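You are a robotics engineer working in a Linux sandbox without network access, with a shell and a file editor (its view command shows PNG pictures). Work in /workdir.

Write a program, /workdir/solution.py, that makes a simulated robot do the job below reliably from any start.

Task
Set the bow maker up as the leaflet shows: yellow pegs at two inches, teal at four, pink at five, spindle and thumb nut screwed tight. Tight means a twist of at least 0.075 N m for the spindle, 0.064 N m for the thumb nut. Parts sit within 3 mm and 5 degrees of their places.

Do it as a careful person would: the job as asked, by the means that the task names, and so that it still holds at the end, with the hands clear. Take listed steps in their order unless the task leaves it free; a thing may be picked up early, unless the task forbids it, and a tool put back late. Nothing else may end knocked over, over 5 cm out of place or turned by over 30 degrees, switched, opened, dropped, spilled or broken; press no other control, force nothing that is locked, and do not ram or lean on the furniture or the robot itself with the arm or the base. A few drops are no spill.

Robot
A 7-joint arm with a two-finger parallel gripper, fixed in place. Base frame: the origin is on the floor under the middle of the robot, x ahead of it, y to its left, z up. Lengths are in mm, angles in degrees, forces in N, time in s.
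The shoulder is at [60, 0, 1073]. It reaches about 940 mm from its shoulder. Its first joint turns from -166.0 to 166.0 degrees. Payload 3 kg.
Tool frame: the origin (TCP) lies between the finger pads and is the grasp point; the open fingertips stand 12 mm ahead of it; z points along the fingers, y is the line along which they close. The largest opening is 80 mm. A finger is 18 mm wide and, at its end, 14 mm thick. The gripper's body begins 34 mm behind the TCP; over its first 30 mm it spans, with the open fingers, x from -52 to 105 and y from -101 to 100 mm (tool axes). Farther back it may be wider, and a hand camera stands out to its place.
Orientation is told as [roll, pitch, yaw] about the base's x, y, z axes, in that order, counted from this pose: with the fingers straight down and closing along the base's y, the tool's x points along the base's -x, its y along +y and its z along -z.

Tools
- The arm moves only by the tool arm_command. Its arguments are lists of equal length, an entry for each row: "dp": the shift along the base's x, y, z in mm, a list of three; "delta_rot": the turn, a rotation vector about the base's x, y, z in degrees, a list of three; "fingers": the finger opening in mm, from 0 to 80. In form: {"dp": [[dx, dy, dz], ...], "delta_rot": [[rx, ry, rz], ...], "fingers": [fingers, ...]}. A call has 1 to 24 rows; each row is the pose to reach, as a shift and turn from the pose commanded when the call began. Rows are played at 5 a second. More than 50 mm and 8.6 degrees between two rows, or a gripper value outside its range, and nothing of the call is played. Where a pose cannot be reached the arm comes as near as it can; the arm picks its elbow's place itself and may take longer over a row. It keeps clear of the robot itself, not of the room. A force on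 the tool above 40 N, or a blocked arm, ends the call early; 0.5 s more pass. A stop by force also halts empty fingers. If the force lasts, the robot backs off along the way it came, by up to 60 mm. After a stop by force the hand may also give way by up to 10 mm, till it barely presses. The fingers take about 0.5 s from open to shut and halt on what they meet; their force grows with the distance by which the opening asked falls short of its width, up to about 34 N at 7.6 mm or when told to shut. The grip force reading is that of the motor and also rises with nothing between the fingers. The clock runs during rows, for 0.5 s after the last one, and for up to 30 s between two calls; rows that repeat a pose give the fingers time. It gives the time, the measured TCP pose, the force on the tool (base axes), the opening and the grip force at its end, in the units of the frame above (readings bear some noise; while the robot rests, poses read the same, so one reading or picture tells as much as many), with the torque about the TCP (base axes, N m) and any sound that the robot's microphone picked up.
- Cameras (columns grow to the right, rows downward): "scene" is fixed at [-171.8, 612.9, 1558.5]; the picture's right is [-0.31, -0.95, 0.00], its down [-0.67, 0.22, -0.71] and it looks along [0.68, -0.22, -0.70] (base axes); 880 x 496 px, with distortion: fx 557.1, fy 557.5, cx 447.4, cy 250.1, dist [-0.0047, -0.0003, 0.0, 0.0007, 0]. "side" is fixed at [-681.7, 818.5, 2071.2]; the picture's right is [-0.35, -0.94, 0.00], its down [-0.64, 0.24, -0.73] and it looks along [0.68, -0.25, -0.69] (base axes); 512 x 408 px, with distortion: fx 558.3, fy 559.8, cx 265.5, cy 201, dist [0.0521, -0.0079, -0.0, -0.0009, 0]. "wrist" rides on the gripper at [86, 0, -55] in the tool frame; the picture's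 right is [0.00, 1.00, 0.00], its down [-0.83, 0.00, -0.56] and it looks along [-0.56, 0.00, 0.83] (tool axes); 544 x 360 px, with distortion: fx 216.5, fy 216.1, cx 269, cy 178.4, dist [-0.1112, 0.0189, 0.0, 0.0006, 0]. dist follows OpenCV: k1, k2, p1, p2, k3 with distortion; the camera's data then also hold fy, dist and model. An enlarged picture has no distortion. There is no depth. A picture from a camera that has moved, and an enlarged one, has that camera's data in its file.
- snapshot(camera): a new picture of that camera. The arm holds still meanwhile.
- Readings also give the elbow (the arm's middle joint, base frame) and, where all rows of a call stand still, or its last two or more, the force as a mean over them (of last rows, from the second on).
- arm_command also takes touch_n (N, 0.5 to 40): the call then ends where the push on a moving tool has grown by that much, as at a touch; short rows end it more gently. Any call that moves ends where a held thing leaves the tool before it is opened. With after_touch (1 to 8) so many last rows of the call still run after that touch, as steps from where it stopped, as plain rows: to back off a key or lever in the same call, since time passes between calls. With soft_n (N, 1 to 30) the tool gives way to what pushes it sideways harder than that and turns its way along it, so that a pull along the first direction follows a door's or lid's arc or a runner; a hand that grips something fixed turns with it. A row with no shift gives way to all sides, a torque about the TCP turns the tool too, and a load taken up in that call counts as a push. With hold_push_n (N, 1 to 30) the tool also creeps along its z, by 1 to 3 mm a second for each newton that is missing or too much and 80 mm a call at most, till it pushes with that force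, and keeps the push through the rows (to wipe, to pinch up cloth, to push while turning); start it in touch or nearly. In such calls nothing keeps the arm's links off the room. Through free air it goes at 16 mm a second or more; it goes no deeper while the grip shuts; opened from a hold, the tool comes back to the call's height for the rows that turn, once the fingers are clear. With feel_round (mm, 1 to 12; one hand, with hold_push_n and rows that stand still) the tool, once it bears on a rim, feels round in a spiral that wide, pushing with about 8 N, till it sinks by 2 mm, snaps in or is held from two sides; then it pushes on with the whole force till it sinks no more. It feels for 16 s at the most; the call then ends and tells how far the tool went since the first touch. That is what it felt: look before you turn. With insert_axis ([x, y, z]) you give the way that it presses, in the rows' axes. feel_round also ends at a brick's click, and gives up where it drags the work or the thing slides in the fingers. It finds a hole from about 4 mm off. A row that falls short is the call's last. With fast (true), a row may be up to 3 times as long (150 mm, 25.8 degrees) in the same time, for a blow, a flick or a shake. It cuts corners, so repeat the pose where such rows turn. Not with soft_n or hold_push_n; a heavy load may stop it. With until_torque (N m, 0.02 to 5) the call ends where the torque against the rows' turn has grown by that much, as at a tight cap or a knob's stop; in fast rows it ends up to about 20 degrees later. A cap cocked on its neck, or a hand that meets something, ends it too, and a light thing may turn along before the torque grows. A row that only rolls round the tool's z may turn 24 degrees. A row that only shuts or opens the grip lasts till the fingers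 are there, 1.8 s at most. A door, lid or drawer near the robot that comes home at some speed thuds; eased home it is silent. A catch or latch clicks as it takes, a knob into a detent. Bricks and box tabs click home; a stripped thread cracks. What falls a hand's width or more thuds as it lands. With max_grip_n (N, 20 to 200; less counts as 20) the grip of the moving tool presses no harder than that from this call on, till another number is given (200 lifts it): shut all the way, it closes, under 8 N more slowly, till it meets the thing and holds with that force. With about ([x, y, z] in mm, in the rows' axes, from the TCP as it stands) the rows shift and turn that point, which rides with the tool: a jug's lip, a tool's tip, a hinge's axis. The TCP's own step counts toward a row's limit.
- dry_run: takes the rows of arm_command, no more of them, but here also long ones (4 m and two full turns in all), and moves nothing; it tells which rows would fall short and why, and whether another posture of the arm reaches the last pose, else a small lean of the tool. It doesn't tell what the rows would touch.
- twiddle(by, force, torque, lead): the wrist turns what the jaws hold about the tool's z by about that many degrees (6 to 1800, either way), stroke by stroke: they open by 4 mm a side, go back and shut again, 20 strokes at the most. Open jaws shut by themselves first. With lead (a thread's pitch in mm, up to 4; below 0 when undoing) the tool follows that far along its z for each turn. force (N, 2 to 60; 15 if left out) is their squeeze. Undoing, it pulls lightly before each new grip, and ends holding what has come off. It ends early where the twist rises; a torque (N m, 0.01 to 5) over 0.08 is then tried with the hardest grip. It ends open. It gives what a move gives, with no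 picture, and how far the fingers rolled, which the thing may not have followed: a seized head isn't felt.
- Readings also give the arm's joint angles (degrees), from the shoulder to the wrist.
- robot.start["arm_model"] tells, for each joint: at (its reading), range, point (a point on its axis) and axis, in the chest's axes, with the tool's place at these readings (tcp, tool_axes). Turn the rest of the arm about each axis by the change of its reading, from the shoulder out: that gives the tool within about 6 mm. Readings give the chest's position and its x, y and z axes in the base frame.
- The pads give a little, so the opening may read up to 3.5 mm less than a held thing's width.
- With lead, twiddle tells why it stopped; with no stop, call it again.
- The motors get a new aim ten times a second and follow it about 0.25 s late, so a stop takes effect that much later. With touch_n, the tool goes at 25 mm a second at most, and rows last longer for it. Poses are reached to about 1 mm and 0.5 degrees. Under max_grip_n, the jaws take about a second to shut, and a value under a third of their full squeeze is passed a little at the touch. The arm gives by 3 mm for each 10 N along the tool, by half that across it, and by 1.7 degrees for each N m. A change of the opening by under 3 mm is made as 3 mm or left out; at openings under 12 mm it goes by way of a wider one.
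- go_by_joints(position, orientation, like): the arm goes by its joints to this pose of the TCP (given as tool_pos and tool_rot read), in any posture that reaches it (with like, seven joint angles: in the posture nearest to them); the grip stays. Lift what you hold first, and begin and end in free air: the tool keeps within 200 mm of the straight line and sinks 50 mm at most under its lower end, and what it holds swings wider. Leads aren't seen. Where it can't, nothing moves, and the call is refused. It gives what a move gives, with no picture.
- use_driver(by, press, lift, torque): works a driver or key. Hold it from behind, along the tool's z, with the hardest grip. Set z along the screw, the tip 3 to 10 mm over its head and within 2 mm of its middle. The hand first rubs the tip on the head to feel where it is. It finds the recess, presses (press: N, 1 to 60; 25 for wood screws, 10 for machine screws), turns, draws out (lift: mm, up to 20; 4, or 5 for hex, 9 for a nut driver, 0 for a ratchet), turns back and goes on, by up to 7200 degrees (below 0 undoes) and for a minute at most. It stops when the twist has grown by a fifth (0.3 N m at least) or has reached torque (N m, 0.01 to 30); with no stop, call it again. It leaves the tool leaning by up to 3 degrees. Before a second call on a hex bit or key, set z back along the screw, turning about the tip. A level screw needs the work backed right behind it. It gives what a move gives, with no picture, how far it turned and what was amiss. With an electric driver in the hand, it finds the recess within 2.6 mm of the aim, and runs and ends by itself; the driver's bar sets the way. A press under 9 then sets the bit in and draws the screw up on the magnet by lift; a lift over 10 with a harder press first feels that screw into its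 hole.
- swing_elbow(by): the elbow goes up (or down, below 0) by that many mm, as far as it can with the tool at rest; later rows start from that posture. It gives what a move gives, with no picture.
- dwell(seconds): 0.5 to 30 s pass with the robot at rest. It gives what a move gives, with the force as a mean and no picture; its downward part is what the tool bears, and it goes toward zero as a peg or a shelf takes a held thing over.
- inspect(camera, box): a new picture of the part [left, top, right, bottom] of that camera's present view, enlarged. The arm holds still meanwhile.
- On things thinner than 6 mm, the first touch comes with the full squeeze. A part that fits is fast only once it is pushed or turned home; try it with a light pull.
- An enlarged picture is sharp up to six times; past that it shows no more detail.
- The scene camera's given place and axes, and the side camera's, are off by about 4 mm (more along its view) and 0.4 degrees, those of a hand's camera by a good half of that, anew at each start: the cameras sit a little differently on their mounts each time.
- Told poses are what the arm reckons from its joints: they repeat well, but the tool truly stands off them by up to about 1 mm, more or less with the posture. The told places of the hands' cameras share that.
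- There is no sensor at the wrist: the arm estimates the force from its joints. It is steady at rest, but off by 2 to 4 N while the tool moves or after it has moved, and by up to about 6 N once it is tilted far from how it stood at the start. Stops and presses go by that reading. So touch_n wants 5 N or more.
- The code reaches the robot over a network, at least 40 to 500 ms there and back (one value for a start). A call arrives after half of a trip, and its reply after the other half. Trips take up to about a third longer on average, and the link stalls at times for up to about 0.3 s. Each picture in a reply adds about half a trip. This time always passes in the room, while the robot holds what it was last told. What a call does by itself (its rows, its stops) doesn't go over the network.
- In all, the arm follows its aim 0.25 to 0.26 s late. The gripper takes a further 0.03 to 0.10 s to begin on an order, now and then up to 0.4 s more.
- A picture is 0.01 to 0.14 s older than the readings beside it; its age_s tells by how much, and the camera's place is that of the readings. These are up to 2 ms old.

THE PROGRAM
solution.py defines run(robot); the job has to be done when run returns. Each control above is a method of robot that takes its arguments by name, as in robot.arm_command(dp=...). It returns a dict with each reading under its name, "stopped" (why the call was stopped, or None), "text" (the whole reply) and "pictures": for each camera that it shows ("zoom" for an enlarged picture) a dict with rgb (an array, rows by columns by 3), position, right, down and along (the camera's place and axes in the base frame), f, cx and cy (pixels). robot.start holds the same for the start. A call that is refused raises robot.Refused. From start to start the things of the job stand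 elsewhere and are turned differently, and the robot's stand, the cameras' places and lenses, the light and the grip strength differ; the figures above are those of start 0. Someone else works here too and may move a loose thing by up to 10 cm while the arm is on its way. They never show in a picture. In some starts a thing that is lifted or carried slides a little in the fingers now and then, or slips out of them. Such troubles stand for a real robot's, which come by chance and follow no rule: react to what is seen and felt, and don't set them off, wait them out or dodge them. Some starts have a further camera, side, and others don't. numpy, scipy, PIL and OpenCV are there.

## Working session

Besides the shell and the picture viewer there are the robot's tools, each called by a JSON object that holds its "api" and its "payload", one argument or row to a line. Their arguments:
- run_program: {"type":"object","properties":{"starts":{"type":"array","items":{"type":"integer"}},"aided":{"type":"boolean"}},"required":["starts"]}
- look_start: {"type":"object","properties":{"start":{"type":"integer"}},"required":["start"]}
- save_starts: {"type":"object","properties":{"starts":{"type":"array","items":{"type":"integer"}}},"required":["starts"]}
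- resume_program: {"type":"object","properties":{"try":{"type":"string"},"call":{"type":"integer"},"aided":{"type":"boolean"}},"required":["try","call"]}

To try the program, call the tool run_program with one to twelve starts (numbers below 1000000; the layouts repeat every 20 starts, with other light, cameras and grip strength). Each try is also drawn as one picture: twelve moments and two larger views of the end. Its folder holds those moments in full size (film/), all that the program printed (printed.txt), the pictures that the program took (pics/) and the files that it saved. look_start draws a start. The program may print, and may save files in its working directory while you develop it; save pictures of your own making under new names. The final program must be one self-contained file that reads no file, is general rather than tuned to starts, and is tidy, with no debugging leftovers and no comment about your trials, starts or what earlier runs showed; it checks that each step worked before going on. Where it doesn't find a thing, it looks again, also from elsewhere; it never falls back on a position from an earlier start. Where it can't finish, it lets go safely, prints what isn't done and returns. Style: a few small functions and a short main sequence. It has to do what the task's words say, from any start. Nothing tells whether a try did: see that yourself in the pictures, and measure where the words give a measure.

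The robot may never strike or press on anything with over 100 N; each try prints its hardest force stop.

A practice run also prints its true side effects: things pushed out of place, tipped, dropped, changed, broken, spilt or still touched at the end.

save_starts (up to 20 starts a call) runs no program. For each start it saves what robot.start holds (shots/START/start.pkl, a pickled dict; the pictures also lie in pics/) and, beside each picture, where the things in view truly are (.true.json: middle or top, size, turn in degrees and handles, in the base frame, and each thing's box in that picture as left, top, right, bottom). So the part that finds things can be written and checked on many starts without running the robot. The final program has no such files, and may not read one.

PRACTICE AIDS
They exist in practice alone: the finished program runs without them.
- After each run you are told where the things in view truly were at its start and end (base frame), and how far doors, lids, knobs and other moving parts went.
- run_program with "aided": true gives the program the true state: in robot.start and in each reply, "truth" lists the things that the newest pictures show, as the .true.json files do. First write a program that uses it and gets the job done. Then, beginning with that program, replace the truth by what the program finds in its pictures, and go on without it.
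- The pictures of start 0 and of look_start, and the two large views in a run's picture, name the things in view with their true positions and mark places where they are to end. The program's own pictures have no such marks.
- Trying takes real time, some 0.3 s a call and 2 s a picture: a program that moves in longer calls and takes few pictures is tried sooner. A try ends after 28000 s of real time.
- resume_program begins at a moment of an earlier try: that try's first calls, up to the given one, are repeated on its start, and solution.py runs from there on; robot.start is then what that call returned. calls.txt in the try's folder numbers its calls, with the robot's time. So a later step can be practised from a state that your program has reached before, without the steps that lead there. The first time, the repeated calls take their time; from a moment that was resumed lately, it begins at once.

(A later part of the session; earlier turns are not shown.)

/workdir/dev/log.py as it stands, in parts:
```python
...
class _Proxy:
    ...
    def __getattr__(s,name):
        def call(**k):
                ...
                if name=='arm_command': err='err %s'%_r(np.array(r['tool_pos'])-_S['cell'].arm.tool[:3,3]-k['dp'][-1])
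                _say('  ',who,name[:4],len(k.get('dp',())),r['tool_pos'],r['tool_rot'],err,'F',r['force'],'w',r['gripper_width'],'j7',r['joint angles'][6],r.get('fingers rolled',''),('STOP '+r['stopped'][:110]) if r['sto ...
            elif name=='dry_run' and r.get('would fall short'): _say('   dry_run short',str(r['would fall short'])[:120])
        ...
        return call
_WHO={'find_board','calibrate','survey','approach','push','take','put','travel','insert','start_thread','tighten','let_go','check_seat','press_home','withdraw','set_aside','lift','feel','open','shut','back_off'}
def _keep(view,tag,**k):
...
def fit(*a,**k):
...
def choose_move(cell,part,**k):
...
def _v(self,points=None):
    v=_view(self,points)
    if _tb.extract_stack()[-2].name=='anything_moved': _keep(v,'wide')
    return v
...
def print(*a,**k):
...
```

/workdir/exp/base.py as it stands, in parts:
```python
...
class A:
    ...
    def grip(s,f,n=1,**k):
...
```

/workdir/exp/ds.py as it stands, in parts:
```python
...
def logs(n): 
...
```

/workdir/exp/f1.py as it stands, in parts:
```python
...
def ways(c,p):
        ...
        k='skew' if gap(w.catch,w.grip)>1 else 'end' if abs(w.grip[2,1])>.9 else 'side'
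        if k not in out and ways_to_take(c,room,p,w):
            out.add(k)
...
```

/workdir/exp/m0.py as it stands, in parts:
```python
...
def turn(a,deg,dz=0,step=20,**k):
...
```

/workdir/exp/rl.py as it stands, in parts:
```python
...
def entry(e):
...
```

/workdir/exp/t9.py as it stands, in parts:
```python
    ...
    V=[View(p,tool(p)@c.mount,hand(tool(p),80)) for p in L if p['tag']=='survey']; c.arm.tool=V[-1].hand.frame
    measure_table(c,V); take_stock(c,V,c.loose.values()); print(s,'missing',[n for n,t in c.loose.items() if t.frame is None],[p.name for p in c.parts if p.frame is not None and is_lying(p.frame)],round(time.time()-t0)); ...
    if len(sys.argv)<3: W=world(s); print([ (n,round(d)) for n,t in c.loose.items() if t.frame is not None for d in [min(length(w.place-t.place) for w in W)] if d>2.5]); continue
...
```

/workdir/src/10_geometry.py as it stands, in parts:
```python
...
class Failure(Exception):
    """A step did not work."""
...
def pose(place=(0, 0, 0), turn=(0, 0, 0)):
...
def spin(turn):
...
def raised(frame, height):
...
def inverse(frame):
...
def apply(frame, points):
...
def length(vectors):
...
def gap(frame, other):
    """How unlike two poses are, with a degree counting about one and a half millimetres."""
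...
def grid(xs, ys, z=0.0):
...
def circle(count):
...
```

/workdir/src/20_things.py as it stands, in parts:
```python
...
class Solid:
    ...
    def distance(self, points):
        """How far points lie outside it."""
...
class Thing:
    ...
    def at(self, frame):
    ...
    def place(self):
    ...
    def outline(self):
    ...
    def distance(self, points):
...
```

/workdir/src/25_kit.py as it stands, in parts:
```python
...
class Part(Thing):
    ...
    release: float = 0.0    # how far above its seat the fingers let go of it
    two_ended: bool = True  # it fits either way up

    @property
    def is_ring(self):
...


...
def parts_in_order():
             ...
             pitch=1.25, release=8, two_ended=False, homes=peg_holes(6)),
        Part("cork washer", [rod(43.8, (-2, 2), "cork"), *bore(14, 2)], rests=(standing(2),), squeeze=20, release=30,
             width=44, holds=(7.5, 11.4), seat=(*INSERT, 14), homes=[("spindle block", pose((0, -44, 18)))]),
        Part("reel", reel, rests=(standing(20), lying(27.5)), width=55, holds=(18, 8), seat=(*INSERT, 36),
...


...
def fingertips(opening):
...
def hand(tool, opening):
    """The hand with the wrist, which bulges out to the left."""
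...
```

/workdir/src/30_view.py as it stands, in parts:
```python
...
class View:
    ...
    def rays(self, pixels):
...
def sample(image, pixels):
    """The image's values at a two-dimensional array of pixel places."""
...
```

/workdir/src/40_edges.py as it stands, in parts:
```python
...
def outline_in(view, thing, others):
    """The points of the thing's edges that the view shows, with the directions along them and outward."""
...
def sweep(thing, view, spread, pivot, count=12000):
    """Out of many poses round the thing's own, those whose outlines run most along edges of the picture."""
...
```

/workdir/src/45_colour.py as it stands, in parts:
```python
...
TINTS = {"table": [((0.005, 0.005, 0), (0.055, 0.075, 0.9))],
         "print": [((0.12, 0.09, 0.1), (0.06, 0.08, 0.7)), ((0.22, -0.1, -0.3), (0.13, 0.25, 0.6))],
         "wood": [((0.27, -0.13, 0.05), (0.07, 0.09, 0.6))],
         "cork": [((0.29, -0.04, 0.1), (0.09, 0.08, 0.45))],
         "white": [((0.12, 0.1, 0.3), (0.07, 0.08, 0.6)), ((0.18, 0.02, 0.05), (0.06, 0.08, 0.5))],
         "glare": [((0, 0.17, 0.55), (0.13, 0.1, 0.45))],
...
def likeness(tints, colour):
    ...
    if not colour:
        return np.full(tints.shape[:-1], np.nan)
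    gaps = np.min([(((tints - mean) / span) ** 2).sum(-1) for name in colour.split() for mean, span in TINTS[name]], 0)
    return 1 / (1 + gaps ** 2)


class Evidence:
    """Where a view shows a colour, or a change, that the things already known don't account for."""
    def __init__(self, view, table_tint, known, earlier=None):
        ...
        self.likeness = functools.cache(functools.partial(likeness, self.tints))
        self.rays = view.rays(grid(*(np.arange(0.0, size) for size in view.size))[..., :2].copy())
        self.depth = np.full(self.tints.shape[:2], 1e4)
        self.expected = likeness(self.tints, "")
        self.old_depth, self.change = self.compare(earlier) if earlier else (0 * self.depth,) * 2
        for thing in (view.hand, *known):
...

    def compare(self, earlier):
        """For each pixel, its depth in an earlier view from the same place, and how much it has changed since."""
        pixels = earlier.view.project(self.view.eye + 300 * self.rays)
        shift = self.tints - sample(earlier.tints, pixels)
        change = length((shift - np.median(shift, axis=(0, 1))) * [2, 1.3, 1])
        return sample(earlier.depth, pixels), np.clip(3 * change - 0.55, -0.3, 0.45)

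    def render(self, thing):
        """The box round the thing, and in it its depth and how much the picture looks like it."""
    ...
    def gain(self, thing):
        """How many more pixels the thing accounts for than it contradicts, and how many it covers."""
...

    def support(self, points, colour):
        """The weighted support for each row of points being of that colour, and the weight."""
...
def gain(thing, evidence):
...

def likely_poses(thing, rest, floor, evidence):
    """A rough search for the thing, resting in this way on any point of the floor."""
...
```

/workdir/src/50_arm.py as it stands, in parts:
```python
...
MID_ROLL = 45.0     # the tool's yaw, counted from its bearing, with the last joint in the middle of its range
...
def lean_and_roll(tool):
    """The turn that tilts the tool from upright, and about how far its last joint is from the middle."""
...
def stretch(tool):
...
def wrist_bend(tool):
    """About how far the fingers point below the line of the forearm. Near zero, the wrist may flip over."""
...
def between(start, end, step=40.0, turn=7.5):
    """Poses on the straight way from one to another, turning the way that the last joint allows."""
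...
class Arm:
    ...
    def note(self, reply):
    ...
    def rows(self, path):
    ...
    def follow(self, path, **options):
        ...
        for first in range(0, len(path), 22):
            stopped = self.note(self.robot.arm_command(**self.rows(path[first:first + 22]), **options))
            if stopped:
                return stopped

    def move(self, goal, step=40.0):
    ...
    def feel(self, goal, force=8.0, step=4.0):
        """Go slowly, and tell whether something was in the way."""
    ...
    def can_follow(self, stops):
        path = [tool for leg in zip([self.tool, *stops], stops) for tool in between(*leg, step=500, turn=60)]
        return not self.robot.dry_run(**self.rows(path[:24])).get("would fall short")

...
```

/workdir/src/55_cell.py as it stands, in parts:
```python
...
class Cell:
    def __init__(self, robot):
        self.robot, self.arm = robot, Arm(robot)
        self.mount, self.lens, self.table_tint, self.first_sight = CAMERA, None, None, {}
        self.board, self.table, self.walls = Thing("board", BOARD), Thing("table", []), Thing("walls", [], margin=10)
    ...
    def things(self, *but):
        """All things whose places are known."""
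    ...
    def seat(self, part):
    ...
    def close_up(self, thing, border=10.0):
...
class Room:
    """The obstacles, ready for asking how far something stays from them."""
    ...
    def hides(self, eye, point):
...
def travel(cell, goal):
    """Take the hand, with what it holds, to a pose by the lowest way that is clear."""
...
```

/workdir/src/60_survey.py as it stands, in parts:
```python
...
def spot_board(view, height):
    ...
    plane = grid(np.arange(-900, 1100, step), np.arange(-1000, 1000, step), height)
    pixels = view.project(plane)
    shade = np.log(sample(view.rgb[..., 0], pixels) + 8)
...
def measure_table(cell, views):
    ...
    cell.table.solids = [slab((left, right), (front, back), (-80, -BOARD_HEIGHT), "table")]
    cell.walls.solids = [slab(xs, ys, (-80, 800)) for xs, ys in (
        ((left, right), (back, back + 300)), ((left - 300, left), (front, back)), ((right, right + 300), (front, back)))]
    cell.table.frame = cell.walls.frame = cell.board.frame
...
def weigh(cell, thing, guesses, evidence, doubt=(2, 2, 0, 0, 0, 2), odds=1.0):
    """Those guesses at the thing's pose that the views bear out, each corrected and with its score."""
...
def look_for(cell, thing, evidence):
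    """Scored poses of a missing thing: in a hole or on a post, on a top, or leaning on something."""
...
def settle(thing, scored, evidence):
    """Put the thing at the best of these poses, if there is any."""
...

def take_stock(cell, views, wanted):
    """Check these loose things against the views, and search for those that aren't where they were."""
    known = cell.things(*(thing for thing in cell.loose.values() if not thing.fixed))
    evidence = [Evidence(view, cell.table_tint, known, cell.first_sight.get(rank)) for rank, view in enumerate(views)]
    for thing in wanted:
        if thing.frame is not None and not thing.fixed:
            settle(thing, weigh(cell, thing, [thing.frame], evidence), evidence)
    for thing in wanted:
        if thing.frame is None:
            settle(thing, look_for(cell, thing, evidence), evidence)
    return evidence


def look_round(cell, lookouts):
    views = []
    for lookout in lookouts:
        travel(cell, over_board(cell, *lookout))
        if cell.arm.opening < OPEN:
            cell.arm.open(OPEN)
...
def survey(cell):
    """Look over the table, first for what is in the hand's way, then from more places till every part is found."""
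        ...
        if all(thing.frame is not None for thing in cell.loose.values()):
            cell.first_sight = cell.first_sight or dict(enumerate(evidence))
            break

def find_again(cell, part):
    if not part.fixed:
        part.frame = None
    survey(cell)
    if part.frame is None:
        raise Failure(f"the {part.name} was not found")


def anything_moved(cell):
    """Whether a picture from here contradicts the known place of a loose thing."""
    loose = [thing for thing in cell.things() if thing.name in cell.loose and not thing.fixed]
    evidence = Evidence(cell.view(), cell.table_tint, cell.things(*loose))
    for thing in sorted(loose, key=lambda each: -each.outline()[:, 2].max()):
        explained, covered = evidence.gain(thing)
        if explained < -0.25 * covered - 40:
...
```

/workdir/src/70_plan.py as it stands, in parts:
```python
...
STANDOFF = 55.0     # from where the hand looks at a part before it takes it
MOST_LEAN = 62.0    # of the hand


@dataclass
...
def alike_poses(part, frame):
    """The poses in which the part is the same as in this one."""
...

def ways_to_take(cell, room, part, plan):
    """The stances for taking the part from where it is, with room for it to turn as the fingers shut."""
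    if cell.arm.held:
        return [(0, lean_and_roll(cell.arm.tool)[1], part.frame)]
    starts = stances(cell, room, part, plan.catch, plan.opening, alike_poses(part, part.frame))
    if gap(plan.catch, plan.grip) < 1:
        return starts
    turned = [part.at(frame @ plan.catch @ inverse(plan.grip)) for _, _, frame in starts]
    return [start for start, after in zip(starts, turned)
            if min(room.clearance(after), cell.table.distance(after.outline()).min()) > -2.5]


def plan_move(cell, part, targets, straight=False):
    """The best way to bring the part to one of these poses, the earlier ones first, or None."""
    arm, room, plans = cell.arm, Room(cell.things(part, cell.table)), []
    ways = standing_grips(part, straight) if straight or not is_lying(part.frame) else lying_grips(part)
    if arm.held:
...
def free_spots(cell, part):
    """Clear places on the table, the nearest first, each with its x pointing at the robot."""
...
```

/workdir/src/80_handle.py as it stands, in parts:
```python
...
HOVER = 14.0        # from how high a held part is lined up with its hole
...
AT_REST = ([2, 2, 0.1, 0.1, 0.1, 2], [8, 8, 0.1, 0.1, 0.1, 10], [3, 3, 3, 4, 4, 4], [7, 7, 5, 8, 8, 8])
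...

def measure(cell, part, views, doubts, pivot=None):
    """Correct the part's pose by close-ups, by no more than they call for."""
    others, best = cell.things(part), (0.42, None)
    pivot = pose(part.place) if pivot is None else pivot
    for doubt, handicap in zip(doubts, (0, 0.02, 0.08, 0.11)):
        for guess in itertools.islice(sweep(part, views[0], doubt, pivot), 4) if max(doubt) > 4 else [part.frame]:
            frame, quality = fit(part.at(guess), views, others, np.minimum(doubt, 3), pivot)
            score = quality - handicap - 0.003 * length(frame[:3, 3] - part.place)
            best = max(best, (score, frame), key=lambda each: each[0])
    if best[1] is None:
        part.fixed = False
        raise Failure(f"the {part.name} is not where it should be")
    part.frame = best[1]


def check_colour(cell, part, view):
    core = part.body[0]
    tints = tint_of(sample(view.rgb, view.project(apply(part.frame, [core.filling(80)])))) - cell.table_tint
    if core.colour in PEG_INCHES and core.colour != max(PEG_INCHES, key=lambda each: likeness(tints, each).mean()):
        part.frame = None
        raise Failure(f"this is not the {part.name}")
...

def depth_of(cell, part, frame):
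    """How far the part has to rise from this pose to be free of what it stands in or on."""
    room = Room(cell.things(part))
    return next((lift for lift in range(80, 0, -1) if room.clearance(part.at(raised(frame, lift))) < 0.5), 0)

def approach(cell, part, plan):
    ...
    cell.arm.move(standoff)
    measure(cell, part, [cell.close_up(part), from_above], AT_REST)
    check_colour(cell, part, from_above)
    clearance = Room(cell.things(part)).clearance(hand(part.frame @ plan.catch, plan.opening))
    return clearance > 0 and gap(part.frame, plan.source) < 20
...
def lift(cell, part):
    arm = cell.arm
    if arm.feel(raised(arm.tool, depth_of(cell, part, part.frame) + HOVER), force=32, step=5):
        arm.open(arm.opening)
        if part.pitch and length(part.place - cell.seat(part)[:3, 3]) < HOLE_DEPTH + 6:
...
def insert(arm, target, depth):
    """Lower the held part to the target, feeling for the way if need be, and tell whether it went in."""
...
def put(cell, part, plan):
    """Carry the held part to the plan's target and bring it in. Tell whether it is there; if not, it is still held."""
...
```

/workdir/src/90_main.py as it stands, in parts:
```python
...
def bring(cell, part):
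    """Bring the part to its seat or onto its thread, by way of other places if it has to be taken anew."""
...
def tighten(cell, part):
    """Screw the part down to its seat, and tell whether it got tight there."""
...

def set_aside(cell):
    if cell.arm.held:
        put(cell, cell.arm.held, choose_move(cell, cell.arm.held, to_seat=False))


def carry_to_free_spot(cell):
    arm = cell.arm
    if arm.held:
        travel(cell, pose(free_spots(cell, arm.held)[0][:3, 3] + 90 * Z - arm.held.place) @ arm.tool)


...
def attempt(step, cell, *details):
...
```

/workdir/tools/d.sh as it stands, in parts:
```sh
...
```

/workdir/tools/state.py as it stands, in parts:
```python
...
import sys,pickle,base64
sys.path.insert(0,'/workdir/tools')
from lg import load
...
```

```bash
cd /workdir && W=170 tools/d.sh 24 35 476 512 'dry_run|take|approach|check_seat'; W=170 tools/d.sh 24 31 810 832 'dry_run|take|approach|check_seat'; cd exp; python3 tr.py 24:38 'leaflet|block'
```

```text
476 PLAN ribbon guide final  cost 17.9 grip [13.2,0,28] 32/88 > 57/-117 4.7s
482 MEASURE rest ribbon guide d [-1.6,1.1,0] [0,0,0] q [0.92] 0.93 # 5 vs truth [-1.6,1.2,-1]
489 put/travel/travel 7 [607.9,413.9,876.8] [0.2,-31.6,163.6] err [-0.2,0.1,0.6] F [-1.3,-0.7,0.1] w 23.1 j7 -121
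490 put/travel/travel 22 [568.5,431.6,876.2] [45.4,19.2,32.8] err [0.5,-0.8,-0.2] F [-1.2,0.7,0.9] w 23.1 j7 -3.9
491 put/travel/travel 12 [547.8,442.1,875.4] [0.1,58.7,-45.2] err [-0.3,0.5,-0.8] F [-1.2,1.3,0.9] w 23.1 j7 53.4
492 put/travel/travel 4 [548.2,441.9,844.3] [-0.4,58,-45.1] err [0.1,0.3,0.5] F [-2.1,0.2,0.5] w 23.1 j7 52.3
493 MEASURE hand ribbon guide d [4.3,0,3] [-0.1,7.9,-0.2] q [0.73] 1 # 7 vs truth [-4.9,4.8,0.4]
493 AIM [-0.35,0.16,0] 0.63
494 PLAN ribbon guide final  cost 2.9 grip [14.8,0.1,28.1] 58/-117 > 50/-118 0.0s
496 put/travel/travel 3 [549.2,441.1,844.6] [0.2,50.5,-45] err [0.3,0.2,0.6] F [-1.7,0,-0.6] w 23.1 j7 54.2
497 MEASURE hand ribbon guide d [0,0,0.2] [0,0.2,0] q [1] 1 # 0 vs truth [-5.3,4.8,-0.6]
497 AIM [-0.23,0.39,0] 0.91
498 put 2 [548.3,441.5,834.9] [-0.6,50.4,-45.6] err [-0.4,0.2,-0.3] F [-1.3,0.1,0.4] w 23.1 j7 54.3
499 put/insert/feel 5 [548.7,441,830.6] [-0.6,50.4,-45.6] err [0,-0.3,6.4] F [-2.1,0.5,0.6] w 23.1 j7 54.1  STOP touch@5 
500 put/insert 2 [553.9,443.3,825.6] [-0.4,50.7,-45.4] err [5.2,2.3,-5] F [-5.5,0.8,10.7] w 22.9 j7 54
501 put/insert/feel 11 [553.8,442.9,823.4] [-0.2,50.8,-45.3] err [0,-0.5,17.8] F [-1.4,0.1,1] w 22.9 j7 53.8  STOP touch@5 
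502 put/insert/feel 13 [554.4,442.5,821.2] [-0.3,50.5,-45.1] err [2,0.3,22.6] F [-1.6,1,0.9] w 22.9 j7 53.7  STOP touch@7 
503 put/insert 1 [554.2,442.8,822.5] [-0.7,49.9,-46] err [0.4,-0.6,1.2] F [-2.1,1.2,0.3] w 22.9 j7 54.4
504 put/open 1 [553.2,443,822.2] [-0.6,49.7,-45.9] err [-1,0.2,-0.3] F [-2,1,0.6] w 33.9 j7 54.4
505 put/back_off 4 [583.2,413.5,858] [-0.6,49.6,-45.9] err [0.4,0.2,0.2] F [-1.7,1.4,0.7] w 33.9 j7 55.2
512 MEASURE place ribbon guide d [0,0,0] [0,0,0] q [0.13] 0.18 # 2 vs truth [-2.6,-4.7,-10]
512 PRINT the ribbon guide is not where it should be
810 put/travel/travel 11 [281.2,357.3,911.1] [0.2,-31.8,56.1] err [0.3,0,-0.4] F [-2.2,1.8,-3.4] w 22.6 j7 76.2
811 put/travel/travel 22 [442.3,405.8,911.9] [0.2,57.9,-44.3] err [-0.2,-0.4,0.4] F [-2.2,0.1,-2.2] w 22.6 j7 93.1
812 put/travel/travel 1 [442.3,405.9,911.5] [-0.6,58.3,-45.6] err [-0.2,-0.3,0] F [-2.9,-0.6,-2.1] w 22.6 j7 93.5
813 put/travel/travel 6 [442.8,407,844.6] [0.1,58,-44.9] err [0.3,0.8,-0.3] F [-2.1,-0.2,3] w 22.6 j7 89.3
814 MEASURE hand ribbon guide d [2.1,0.2,6.7] [0.1,8.5,-0.2] q [0.73] 0.96 # 8 vs truth [-3.8,4.8,-1.7]
814 AIM [1.43,-0.35,0] 0.72
815 PLAN ribbon guide final  cost 2.9 grip [16.3,-0.1,32] 58/-119 > 49/-120 0.0s
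817 put/travel/travel 3 [443.2,404.4,849.5] [0,49.9,-45.1] err [-0.7,-0.1,0.1] F [-2.2,0.2,-1.3] w 22.6 j7 93.5
818 MEASURE hand ribbon guide d [0,0.1,-0.1] [0,-0.1,-0.1] q [0.96] 0.99 # 6 vs truth [-3.2,4.2,-2.4]
818 AIM [1.22,-0.42,0] 0.84
819 put 2 [445,404.4,840.9] [-0.5,49.6,-44.9] err [-0.1,0.3,0.5] F [-2.6,-0.1,1.4] w 22.6 j7 92.9
820 put/insert/feel 5 [445.2,403.5,832.1] [0,49.9,-45.1] err [0.1,-0.6,2.7] F [-0.1,-0.2,1.9] w 22.6 j7 92  STOP touch@5 
821 put/insert/feel 11 [445.3,403.4,832] [0,49.9,-45.1] err [0.2,-0.7,21.2] F [0.1,0.5,1.1] w 22.6 j7 91.9  STOP touch@3 
822 put/insert/feel 15 [445.8,403.8,831.4] [0,49.9,-45.1] err [2,1.1,27.6] F [-1.7,0.8,0.1] w 22.6 j7 91.7  STOP touch@5 
823 put/insert 1 [445,404,831.4] [-0.5,49.5,-45.5] err [-0.1,-0.1,-0.1] F [-2.4,-0.2,0.3] w 22.6 j7 92.1
824 put/open 1 [445,403.9,831.4] [-0.5,49.5,-45.5] err [0,-0.1,0] F [-2.7,-0.2,0.3] w 33.5 j7 92.1
825 put/back_off 4 [474.2,374.4,867.1] [-0.5,49.5,-45.5] err [-0.5,0,0] F [-1.9,0.7,-1.2] w 33.5 j7 90.2
832 MEASURE place ribbon guide d [0,0,0] [0,0,0] q [0.12] 0.22 # 3 vs truth [5.5,-3.9,-11.6]
832 PRINT the ribbon guide is not where it should be
38 96 survey | spindle block [169.0, 596.0, 756.0] 0 -71.0
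38 1231 hand left teal peg | leaflet [610.0, 581.0, 888.0] 0 -45.0
38 1614 rest left pink peg | peg block [708.0, 294.0, 748.0] 0 -49.0
```

```bash
cd /workdir/exp && python3 rl.py 24:31,35 'guide#(49[37]|512|81[48])#' ../v/a.png 3 520; grep -h 'MEASURE hand ribbon' ../runs/024*/dev.txt | cut -c1-150
```

```text
6
 814 1749.6 MEASURE hand ribbon guide d [2.1, 0.2, 6.7] [0.1, 8.5, -0.2] q [0.73] 0.96 # 8 vs truth [-3.8, 4.8, -1.7]
 818 1754.9 MEASURE hand ribbon guide d [-0.0, 0.1, -0.1] [0.0, -0.1, -0.1] q [0.96] 0.99 # 6 vs truth [-3.2, 4.2, -2.4]
 876 1866.2 MEASURE hand ribbon guide d [0.3, 0.3, 0.1] [-0.0, 0.0, 0.3] q [0.7] 0.72 # 1 vs truth [0.2, -0.9, -0.1]
 686 1673.0 MEASURE hand ribbon guide d [0.3, -0.2, -0.3] [0.0, 0.1, 0.1] q [0.84] 0.84 # 0 vs truth [-0.0, -1.4, -0.9]
 710 1719.1 MEASURE hand ribbon guide d [1.3, 0.0, -0.1] [-0.4, 0.7, 0.6] q [0.66] 0.71 # 6 vs truth [-0.2, -0.5, -0.6]
 493 1274.4 MEASURE hand ribbon guide d [4.3, 0.0, 3.0] [-0.1, 7.9, -0.2] q [0.73] 1.0 # 7 vs truth [-4.9, 4.8, 0.4]
 497 1278.6 MEASURE hand ribbon guide d [-0.0, 0.0, 0.2] [-0.0, 0.2, -0.0] q [1.0] 1.0 # 0 vs truth [-5.3, 4.8, -0.6]
 640 1532.2 MEASURE hand ribbon guide d [-0.2, -0.2, -0.4] [0.0, 0.0, -0.1] q [0.87] 0.88 # 9 vs truth [-1.0, -0.1, 1.8]
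```

View /workdir/v/a.png

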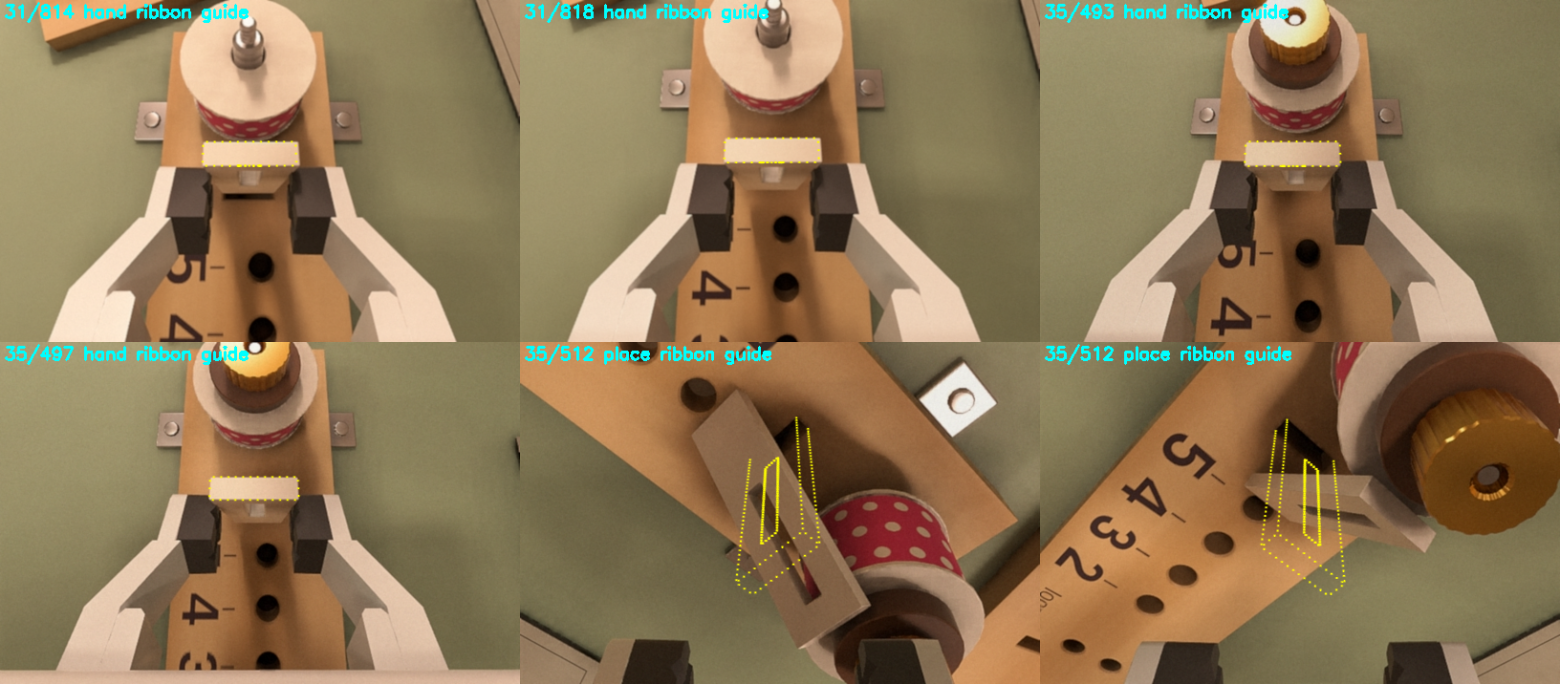

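```bash
cd /workdir && cat tools/ed.py
cat > /tmp/e.py <<'E'
import sys; sys.path.insert(0,'/workdir/tools')
from ed import *
# A memory
sub('45','''    gaps = np.min([(((tints - mean) / span) ** 2).sum(-1) for name in colour.split() for mean, span in TINTS[name]], 0)
    return 1 / (1 + gaps ** 2)''','''    gaps = np.min([(((tints - mean) / span) ** 2).sum(-1) for name in colour.split() for mean, span in TINTS[name]], 0)
    return np.float32(1 / (1 + gaps ** 2))''')
sub('45','np.full(tints.shape[:-1], np.nan)','np.full(tints.shape[:-1], np.nan, np.float32)')
sub('45','self.rays = view.rays(grid(*(np.arange(0.0, size) for size in view.size))[..., :2].copy())','self.rays = np.float32(view.rays(grid(*(np.arange(0.0, size) for size in view.size))[..., :2].copy()))')
sub('45','np.full(self.tints.shape[:2], 1e4)','np.full(self.tints.shape[:2], 1e4, np.float32)')
sub('45','self.compare(earlier) if','self.compare(*earlier) if')
sub('45','''    def compare(self, earlier):''','''    def compare(self, view, tints, depth):''')
sub('45','earlier.view.project','view.project'); sub('45','sample(earlier.tints,','sample(tints,'); sub('45','sample(earlier.depth,','sample(depth,')
sub('60','cell.first_sight = cell.first_sight or dict(enumerate(evidence))','cell.first_sight = cell.first_sight or [(each.view, each.tints, each.depth) for each in evidence]')
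sub('60','''    evidence = [Evidence(view, cell.table_tint, known, cell.first_sight.get(rank)) for rank, view in enumerate(views)]
''','''    evidence = [Evidence(view, cell.table_tint, known, earlier)
                for view, earlier in itertools.zip_longest(views, cell.first_sight[:len(views)])]
''')
sub('55','CAMERA, None, None, {}','CAMERA, None, None, []')
sub('45','''    def support(self, points, colour):''','''    def shows(self, thing):
        """Of the pixels in which nothing hides a known thing, how many look like it, and how many there are."""
        box, depth, looks = self.render(thing)
        looks = looks[depth < self.depth[box] + 0.1]
        return np.array([np.nansum(looks), np.isfinite(looks).sum()])

    def support(self, points, colour):''')
# C walls
sub('60','''        ((left, right), (back, back + 300)), ((left - 300, left), (front, back)), ((right, right + 300), (front, back)))]''',
'''        ((left, right), (back, back + 300)), ((left - 300, left), flank), ((right, right + 300), flank))]''')
sub('60','''    cell.walls.solids =''','''    flank = (front - 400, back)
    cell.walls.solids =''')
# D washer
sub('25','squeeze=20, release=30,\n             width=44, holds=(7.5, 11.4),','squeeze=20, release=34,\n             width=44, holds=(7.5, 9.5, 11.4),')
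E
python3 /tmp/e.py; cd exp; cat > q2.py <<'E'
from rl import *
R={}
for s,L in logs(sys.argv[1]):
    sv=[]
    for e in L:
        if e['tag']=='wide':
            c,v=entry(e); ev=Evidence(v,c.table_tint,c.things())
            for t in c.things(c.board,c.table):
                a,n=ev.shows(t)
                if n>150: R.setdefault((t.name.replace('left ','').replace('right ','').replace('far ','').replace('near ',''),t.fixed),[]).append((round(a/n,2),int(n),s,e['n']))
for k in sorted(R): r=sorted(R[k]); print(k,len(r),'med',r[len(r)//2][0],[tuple(map(float,x[:1]))+x[1:] for x in r[:3]])
E
time python3 q2.py 21
```

```text
import glob
def sub(f,a,b):
    f=glob.glob('/workdir/src/%s*'%f)[0] if '/' not in f else f
    s=open(f).read(); assert s.count(a)==1,(f,s.count(a),a); open(f,'w').write(s.replace(a,b))
def fn(f,name,new):
    """replace a top-level function"""
    import re
    f=glob.glob('/workdir/src/%s*'%f)[0]; s=open(f).read()
    m=re.search(r'^def %s\(.*?(?=\n\n\n|\n*\Z)'%name,s,re.S|re.M); assert m,name
    open(f,'w').write(s[:m.start()]+new.strip('\n')+s[m.end():])
('cork washer', False) 21 med 0.67 [(0.35, 1737, 3, 132), (0.37, 1713, 10, 132), (0.45, 1825, 5, 131)]
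('cork washer', True) 7 med 0.57 [(0.44, 3014, 5, 160), (0.48, 3016, 7, 165), (0.55, 660, 9, 234)]
('dowel', False) 71 med 0.71 [(0.42, 323, 10, 227), (0.46, 291, 5, 192), (0.57, 532, 8, 227)]
('dowel', True) 40 med 0.45 [(0.29, 718, 10, 368), (0.32, 466, 10, 461), (0.32, 718, 10, 428)]
('leaflet', False) 121 med 0.92 [(0.69, 163, 6, 638), (0.7, 896, 9, 46), (0.71, 876, 9, 85)]
('peg block', False) 103 med 0.68 [(0.44, 11176, 10, 368), (0.48, 787, 5, 43), (0.49, 7759, 5, 394)]
('pink peg', False) 151 med 0.74 [(0.42, 241, 10, 163), (0.46, 270, 10, 163), (0.47, 448, 6, 482)]
('reel', False) 25 med 0.77 [(0.48, 235, 2, 43), (0.48, 790, 10, 132), (0.51, 979, 7, 69)]
('reel', True) 27 med 0.66 [(0.4, 1407, 9, 335), (0.51, 1038, 10, 200), (0.54, 1819, 5, 219)]
('ribbon guide', False) 39 med 0.71 [(0.34, 2306, 9, 85), (0.35, 2412, 9, 46), (0.38, 326, 6, 41)]
('ribbon guide', True) 9 med 0.56 [(0.46, 769, 10, 428), (0.47, 638, 6, 482), (0.49, 542, 7, 357)]
('spindle', False) 28 med 0.63 [(0.45, 1009, 7, 94), (0.46, 1003, 6, 136), (0.47, 1023, 5, 89)]
('spindle', True) 21 med 0.4 [(0.13, 157, 3, 224), (0.14, 217, 10, 200), (0.19, 203, 5, 219)]
('spindle block', False) 53 med 0.67 [(0.26, 1435, 5, 354), (0.41, 320, 10, 489), (0.42, 563, 3, 354)]
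('teal peg', False) 132 med 0.72 [(0.43, 182, 7, 223), (0.48, 460, 7, 357), (0.48, 520, 10, 428)]
('teal peg', True) 11 med 0.48 [(0.26, 203, 5, 543), (0.44, 192, 10, 489), (0.44, 354, 3, 474)]
('thumb nut', False) 27 med 0.55 [(0.19, 617, 9, 137), (0.27, 151, 6, 243), (0.43, 181, 2, 67)]
('thumb nut', True) 9 med 0.72 [(0.63, 2457, 10, 268), (0.68, 848, 7, 268), (0.69, 988, 9, 406)]
('wooden disc', False) 28 med 0.54 [(0.36, 387, 5, 66), (0.36, 1544, 7, 196), (0.39, 1510, 10, 200)]
('wooden disc', True) 14 med 0.48 [(0.4, 860, 9, 406), (0.43, 1843, 10, 268), (0.44, 814, 5, 354)]
('yellow peg', False) 95 med 0.75 [(0.42, 329, 6, 482), (0.49, 328, 10, 200), (0.51, 229, 6, 440)]
('yellow peg', True) 20 med 0.52 [(0.37, 220, 7, 476), (0.41, 569, 2, 533), (0.43, 152, 10, 489)]
real	1m17.050s
user	1m15.254s
sys	0m1.952s
```

```bash
cd /workdir/exp; cat > q3.py <<'E'
from rl import *
R={}
for s,L in logs(sys.argv[1]):
    first={}
    for e in L:
        if e['tag']=='wide':
            c,v=entry(e); ev=Evidence(v,c.table_tint,c.things()); rng=np.random.default_rng(e['n'])
            for t in c.loose.values():
                if t.frame is None: continue
                first.setdefault(t.name,t.frame)
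                if t in c.parts: g=t.at(first[t.name] if t.fixed else c.seat(t))
                else: g=t.at(pose(60*circle(12)[rng.integers(12)])@t.frame)
                a,n=ev.shows(g); x,m=ev.gain(g)
                if n>400: R.setdefault((t.name.replace('left ','').replace('right ','').replace('far ','').replace('near ',''),'was' if t.fixed else 'seat'),[]).append((a/n,x/max(m,1)))
for k in sorted(R): r=np.array(R[k]); print(k,len(r),np.percentile(r[:,0],[10,50,90]),np.percentile(r[:,1],[10,50,90]))
E
time python3 q3.py 21
```

```text
('cork washer', 'seat') 21 [0.16 0.26 0.43] [-0.61 -0.5  -0.35]
('cork washer', 'was') 16 [0.19 0.29 0.44] [-0.6  -0.53 -0.38]
('dowel', 'seat') 73 [0.03 0.05 0.11] [-0.87 -0.82 -0.59]
('dowel', 'was') 86 [0.03 0.05 0.07] [-0.88 -0.81 -0.67]
('leaflet', 'seat') 87 [0.43 0.7  0.8 ] [-0.77 -0.28 -0.11]
('peg block', 'seat') 97 [0.14 0.24 0.49] [-0.76 -0.65 -0.4 ]
('pink peg', 'seat') 92 [0.01 0.01 0.01] [-0.86 -0.8  -0.71]
('pink peg', 'was') 8 [0.01 0.01 0.01] [-0.6  -0.48 -0.36]
('reel', 'seat') 30 [0.05 0.07 0.12] [-0.83 -0.73 -0.59]
('reel', 'was') 40 [0.04 0.09 0.3 ] [-0.93 -0.85 -0.48]
('ribbon guide', 'seat') 44 [0.03 0.06 0.18] [-0.84 -0.77 -0.5 ]
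('spindle', 'seat') 17 [0.1  0.13 0.18] [-0.73 -0.66 -0.49]
('spindle', 'was') 23 [0.05 0.08 0.12] [-0.93 -0.88 -0.79]
('spindle block', 'seat') 53 [0.07 0.26 0.47] [-0.84 -0.71 -0.47]
('teal peg', 'seat') 84 [0.01 0.02 0.05] [-0.83 -0.77 -0.65]
('teal peg', 'was') 32 [0.01 0.01 0.05] [-0.63 -0.49 -0.41]
('thumb nut', 'seat') 20 [0.02 0.03 0.1 ] [-0.89 -0.78 -0.59]
('thumb nut', 'was') 13 [0.01 0.02 0.02] [-0.98 -0.97 -0.91]
('wooden disc', 'seat') 25 [0.02 0.04 0.15] [-0.84 -0.74 -0.61]
('wooden disc', 'was') 26 [0.01 0.01 0.01] [-0.98 -0.97 -0.9 ]
('yellow peg', 'seat') 68 [0.03 0.05 0.07] [-0.82 -0.76 -0.6 ]
('yellow peg', 'was') 66 [0.05 0.07 0.09] [-0.66 -0.53 -0.33]
real	1m22.673s
user	1m20.865s
sys	0m1.952s
```

```bash
cd /workdir && cat > /tmp/e.py <<'E'
import sys; sys.path.insert(0,'/workdir/tools')
from ed import *
sub('45','''def likely_poses(''','''def is_gone(thing, evidence):
    alike, covered = sum(each.shows(thing) for each in evidence)
    return alike < 0.17 * covered - 25


def likely_poses(''')
fn('60','anything_moved','''
def anything_moved(cell):
    """Whether a picture from here contradicts the known place of a loose thing."""
    evidence = [Evidence(cell.view(), cell.table_tint, cell.things())]
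    return any(is_gone(thing, evidence) for thing in cell.things() if thing.name in cell.loose and not thing.fixed)
''')
fn('60','take_stock','''
def take_stock(cell, views, wanted):
    """Check these things against the views, and search for those that aren't where they were."""
    known = cell.things(*(thing for thing in cell.loose.values() if not thing.fixed))
    evidence = [Evidence(view, cell.table_tint, known, earlier)
                for view, earlier in itertools.zip_longest(views, cell.first_sight[:len(views)])]
    for thing in wanted:
        if thing.frame is not None and not thing.fixed:
            settle(thing, weigh(cell, thing, [thing.frame], evidence), evidence)
    for part in wanted:
        if part.fixed and not part.pitch and is_gone(part, evidence):
            part.frame, part.fixed, part.done = None, False, False
            return take_stock(cell, views, wanted)
    for thing in wanted:
        if thing.frame is None:
            settle(thing, look_for(cell, thing, evidence), evidence)
    return evidence
''')
sub('60','''def find_again(cell, part):
    if not part.fixed:
        part.frame = None
    survey(cell)
    if part.frame is None:
        raise Failure(f"the {part.name} was not found")


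''','')
sub('25','''    two_ended: bool = True  # it fits either way up
''','''    two_ended: bool = True  # it fits either way up
    done: bool = False
''')
# B closing fingers
fn('70','ways_to_take','''
def ways_to_take(cell, room, part, plan):
    """The stances for taking the part from where it is, with room for the fingers to shut and for it to turn."""
    if cell.arm.held:
        return [(0, lean_and_roll(cell.arm.tool)[1], part.frame)]

    def can_shut(frame):
        turned = part.at(frame @ plan.catch @ inverse(plan.grip))
        if gap(turned.frame, frame) > 1 and min(room.clearance(turned), height_over_table(cell, turned)) < -2.5:
            return False
        return all(room.clearance(hand(frame @ plan.catch, opening)) > 0
                   for opening in np.arange(plan.width, plan.opening, 24))

    starts = stances(cell, room, part, plan.catch, plan.opening, alike_poses(part, part.frame))
    return [start for start in starts if can_shut(start[2])]
''')
fn('70','stances','''
def height_over_table(cell, thing):
    return cell.table.distance(thing.outline()).min()


def strain(cell, tool):
    """How awkward a pose is for the arm."""
    lean, roll = lean_and_roll(tool)
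    return (length(lean) / 20 + abs(roll + MID_ROLL) / 200 + max(0, stretch(tool) - 680) / 10
            + max(0, 15 - wrist_bend(tool)) * length(lean) / 300 + sum(gap(tool, each) < 80 for each in cell.mishaps))


def stances(cell, room, part, grip, opening, frames):
    """Those poses of the part in which the hand has room to hold it so, each with a cost and the hand's roll."""
    result, frames = [], np.reshape(frames, (-1, 4, 4))
    tips = apply(grip, fingertips(opening)) @ frames[:, :3, :3].transpose(0, 2, 1) + frames[:, None, :3, 3]
    possible = np.all([thing.distance(tips).min(1) > LEAST_ROOM for thing in (cell.table, *room.broad)], axis=0)
    for frame in frames[possible & ((frames @ grip)[:, 2, 2] < -np.cos(np.radians(MOST_LEAN)))]:
        tool = frame @ grip
        lean, roll = lean_and_roll(tool)
        if abs(roll) > 150 - length(lean) / 2 or stretch(tool) > 704:
            continue
        there, *on_the_way = (hand(tool @ pose(-back * Z), opening) for back in (0, 25, STANDOFF))
        clearance = room.clearance(there)
        if clearance < LEAST_ROOM or min(there.distance(part.at(frame).outline()).min(), height_over_table(cell, there),
                                         *map(room.clearance, on_the_way)) < LEAST_ROOM:
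            continue
        blind = room.hides((on_the_way[0].frame @ cell.mount)[:3, 3], apply(frame, grip[2, 3] / 2 * Z))
        result.append((strain(cell, tool) + 0.7 * max(0, 7 - clearance) + 2 * blind, roll, frame))
    return result
''')
sub('70','''MOST_LEAN = 62.0    # of the hand
''','''MOST_LEAN = 62.0    # of the hand
LEAST_ROOM = 1.2    # round the hand
''')
# F + finer dry runs
sub('50','''            stopped = self.note(self.robot.arm_command(**self.rows(path[first:first + 22]), **options))
            if stopped:
                return stopped
''','''            if first and gap(self.tool, path[first - 1]) > 7:
                return "out of reach"
            stopped = self.note(self.robot.arm_command(**self.rows(path[first:first + 22]), **options))
            if stopped:
                return stopped
''')
sub('50','''        path = [tool for leg in zip([self.tool, *stops], stops) for tool in between(*leg, step=500, turn=60)]
        return not''','''        for turn in (20, 30, 45, 60):
            path = [tool for leg in zip([self.tool, *stops], stops) for tool in between(*leg, 8 * turn, turn)]
            if len(path) <= 24:
                break
        return not''')
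# E
fn('80','measure','''
def measure(cell, part, views, doubts, pivot=None):
    """Correct the part's pose by close-ups, the newest first, by no more than they call for."""
    others, best = cell.things(part), (0.42, None)
    pivot = pose(part.place) if pivot is None else pivot

    def in_sight(frame):
        return len(outline_in(views[0], part.at(frame), [])[0]) + 1

    for doubt, handicap in zip(doubts, (0, 0.02, 0.08, 0.11)):
        for guess in itertools.islice(sweep(part, views[0], doubt, pivot), 4) if max(doubt) > 4 else [part.frame]:
            frame, quality = fit(part.at(guess), views, others, np.minimum(doubt, 3), pivot)
            quality *= min(1, 0.3 + in_sight(frame) / in_sight(part.frame))
            score = quality - handicap - 0.003 * length(frame[:3, 3] - part.place)
            best = max(best, (score, frame), key=lambda each: each[0])
    if best[1] is None:
        part.fixed = False
        raise Failure(f"the {part.name} is not where it should be")
    part.frame = best[1]
''')
sub('80','''    measure(cell, part, [cell.close_up(part), from_above], AT_REST)
    check_colour(cell, part, from_above)
''','''    from_near = cell.close_up(part)
    measure(cell, part, [from_near, from_above], AT_REST)
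    check_colour(cell, part, from_above)
    if is_gone(part, [Evidence(from_near, cell.table_tint, cell.things())]):
        raise Failure(f"the {part.name} has been moved")
''')
sub('80','''def depth_of(cell, part, frame):
    """How far the part has to rise from this pose to be free of what it stands in or on."""
    room = Room(cell.things(part))
    return next((lift for lift in range(80, 0, -1) if room.clearance(part.at(raised(frame, lift))) < 0.5), 0)''',
'''def depth_of(cell, part, frame, way=Z):
    """How far the part has to go this way from a pose to be free of what it stands in or under."""
    room = Room(cell.things(part))
    return next((far for far in range(80, 0, -1) if room.clearance(part.at(pose(far * way) @ frame)) < 0.5), 0)''')
sub('80','''    if arm.feel(raised(arm.tool, depth_of(cell, part, part.frame) + HOVER), force=32, step=5):
''','''    up, back = ((depth_of(cell, part, part.frame, way) + HOVER) * way for way in (Z, -arm.tool[:3, 2]))
    if arm.feel(pose(up if length(up) < length(back) + 10 else back) @ arm.tool, force=32, step=5):
''')
fn('90','mount','''
def to_do(cell):
    return [part for part in cell.parts if not part.done]


def next_part(cell):
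    """The first part that is not mounted, looked for anew if anything has gone wrong."""
    part = to_do(cell)[0]
    if cell.mishaps or part.frame is None:
        part.frame = part.frame if part.fixed else None
        survey(cell)
        part = to_do(cell)[0]
    if part.frame is None:
        raise Failure(f"the {part.name} was not found")
    return part


def mount_next(cell):
    part = next_part(cell)
    if not part.fixed:
        bring(cell, part)
    if part.pitch and not tighten(cell, part):
        if part.is_ring:    # a nut that only spins is put on the other way up
            part.frame, part.fixed = part.frame @ spin(180 * X), False
            bring(cell, part)
        raise Failure(f"the {part.name} is not tight yet")
    part.frame, part.done = cell.seat(part), True
''')
fn('90','set_aside','''
def set_aside(cell):
    put(cell, cell.arm.held, choose_move(cell, cell.arm.held, to_seat=False))
''')
fn('90','carry_to_free_spot','''
def carry_to_free_spot(cell):
    arm = cell.arm
    travel(cell, pose(free_spots(cell, arm.held)[0][:3, 3] + 90 * Z - arm.held.place) @ arm.tool)
''')
fn('90','persist','''
def free_hand(cell):
    for step in (set_aside, withdraw, set_aside, carry_to_free_spot):
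        if cell.arm.held:
            attempt(step, cell)
    attempt(let_go, cell)
    attempt(withdraw, cell)


def persist(cell):
    """Mount the next part, beginning again where that fails, and tell whether it is done."""
    cell.mishaps = []
    for _ in range(8):
        if attempt(mount_next, cell):
            return True
        cell.mishaps.append(cell.arm.tool)
        free_hand(cell)
    return False
''')
fn('90','run','''
def assemble(cell):
    """Mount the parts in their order, till a look over the whole shows that all are in place."""
    for _ in range(2 * len(cell.parts)):
        if not to_do(cell):
            attempt(survey, cell)
        if not to_do(cell) or not persist(cell):
            break


def run(robot):
    cell = Cell(robot)
    if any(attempt(get_bearings, cell) for _ in range(3)):
        assemble(cell)
        attempt(withdraw, cell)
    left = [part.name for part in to_do(cell)]
    print("Not done: " + ", ".join(left) if left else "The bow maker is set up.")
''')
sub('/workdir/dev/log.py',"'j7',r['joint angles'][6],","'j',[round(r['joint angles'][i]) for i in (2,4,5,6)],")
E
python3 /tmp/e.py; cat exp/t9.py; cat exp/f1.py | head -70
```

```text
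from ds import *
C=pickle.load(open('exp/cal2.pkl','rb'))
class Fake:
    def __init__(s,L): s.start=dict(tool_pos=L[0]['p'],tool_rot=[0,0,0],gripper_width=80,stopped=None,**{"joint angles":[0]*7})
    def dry_run(s,**k): return {}
def mv(self,goal,step=0): self.tool=goal; self.n+=1; self.zmax=max(self.zmax,goal[2,3])
Arm.move=mv
for s,L in logs(sys.argv[1]):
    t0=time.time(); c=Cell(Fake(L)); c.board.frame,c.mount=C[s]
    V=[View(p,tool(p)@c.mount,hand(tool(p),80)) for p in L if p['tag']=='survey']; c.arm.tool=V[-1].hand.frame
    measure_table(c,V); take_stock(c,V,c.loose.values()); print(s,'missing',[n for n,t in c.loose.items() if t.frame is None],[p.name for p in c.parts if p.frame is not None and is_lying(p.frame)],round(time.time()-t0)); out=[]; t0=time.time()
    if len(sys.argv)<3: W=world(s); print([ (n,round(d)) for n,t in c.loose.items() if t.frame is not None for d in [min(length(w.place-t.place) for w in W)] if d>2.5]); continue
    for p in c.parts:
        for k in range(4):
            try:
                plan=choose_move(c,p); fin=plan.final; a,b=plan.source@plan.grip,plan.target@plan.grip; arm=c.arm; arm.n=arm.zmax=0
                arm.opening=plan.width+10; travel(c,a@pose(-55*Z)); p.frame=plan.source; arm.held,arm.grip,arm.width=p,plan.grip,plan.width; arm.tool=raised(a,30); arm.zmax=0
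                travel(c,raised(b,(80+14-p.seat[2]+p.body[0].half[2]) if p.seat[:2]==INSERT and p.name!='spindle' else 32)); arm.held=None; arm.tool=b@pose(-55*Z)
            except Failure as e: out.append('FAIL '+str(e)); c.arm.held=None; p.frame=c.seat(p); break
            f=lambda T:'%d/%d'%(length(lean_and_roll(T)[0]),lean_and_roll(T)[1])
            if p.name=='spindle' and not fin or plan.cost>float(sys.argv[2]): out.append('%s c%.1f g%.0f,%.0f %s>%s z%d'%(''.join(w[0] for w in p.name.split()),plan.cost,plan.grip[0,3],plan.grip[2,3],f(a),f(b),arm.zmax))
            p.frame=c.seat(p) if fin else plan.target
            if fin: break
    print('   ',' | '.join(out),round(time.time()-t0))
# synthetic falls -> is there any grip?
from rl import *
import os
def scenes():
    f='/workdir/exp/scenes.pkl'
    if not os.path.exists(f):
        out={}
        for r in ('20','21','22'):
            for s,L in logs(r):
                out[s]=next(e for e in L if e['tag']=='wide')
        pickle.dump(out,open(f,'wb'))
    return pickle.load(open(f,'rb'))
def stage(e,k):
    c,_=entry(e); (m,h),=e['table']; (left,front,_),(right,back,_)=m-h,m+h
    c.walls.solids=[slab(xs,ys,(-80,800)) for xs,ys in (((left,right),(back,back+300)),((left-300,left),(front,back)),((right,right+300),(front,back)))]; c.walls.frame=c.board.frame
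    c.arm.tool=over_board(c,-50,-100,240)
    for p in c.parts[:k]: p.frame=c.seat(p); p.fixed=True
    return c,c.parts[k]
def fall(c,p,rng):
    room=Room([replace(t,margin=0) for t in c.things(p,c.table)]); a=p.place.copy(); b=c.seat(p)[:3,3]
    while True:
        at=a+np.clip(rng.uniform(-.2,1.2),0,1)*(b-a)+rng.normal(size=3)*45; kind=rng.choice(['flat','roll','lean'],p=[.4,.4,.2]); at[2]=c.board.place[2]-22; base='table'
        for t in c.things():
            if t.body[0].colour=='wood' and t.distance(at+8*Z)<0: at[2]=apply(t.frame,t.body[0].middle+t.body[0].half)[2]; base=t.name
        if c.table.distance(at*[1,1,0]+[0,0,720])>-15: continue
        for _ in range(20):
            F=pose(at+.05*Z,rng.uniform(0,360)*Z)@(p.rests[-1] if kind!='lean' else resting(p,rng.uniform(58,82) if rng.random()<.5 or p.two_ended else rng.uniform(103,122)))
            if room.clearance(p.at(F))>-.6: break
        else: continue
        if kind=='flat': return F,kind,base
        d=np.cross(Z,unit(F[:3,2]*[1,1,0]))*rng.choice([-1,1]) if kind=='roll' else unit(F[:3,2]*[1,1,0])*np.sign(F[2,2])
        for i in range(120):
            G=pose(d)@F
            if room.clearance(p.at(G))<-.6: break
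            F=G
        else: continue
        mid=p.at(F).outline().mean(0)
        if base!='table' and next(t for t in c.things() if t.name==base).distance(np.r_[mid[:2],at[2]-3])>0: continue
        return F,kind,base
def ways(c,p):
    room=Room(c.things(p,c.table)); out=set()
    for w in sorted(lying_grips(p),key=lambda w:w.cost):
        k='skew' if gap(w.catch,w.grip)>1 else 'end' if abs(w.grip[2,1])>.9 else 'side'
        if k not in out and ways_to_take(c,room,p,w):
            out.add(k)
            if k=='side': break
    return 'side' if 'side' in out else 'end' if 'end' in out else 'skew' if out else 'NONE'
if __name__=='__main__':
    S=scenes(); rng=np.random.default_rng(int(sys.argv[1])); R=[]; t0=time.time()
    while time.time()-t0<float(sys.argv[2]):
        s=rng.choice(list(S)); k=rng.choice([0,5,6,7,8,9,10,11,12,13],p=[.25,.09,.12,.12]+[.07]*6); c,p=stage(S[s],k); p.frame,kind,base=fall(c,p,rng)
        R.append(dict(s=s,k=k,F=p.frame,kind=kind,base=base,name=p.name.split()[-1],res=ways(c,p)))
    pickle.dump(R,open('/workdir/exp/falls%s.pkl'%sys.argv[1],'wb'))
```

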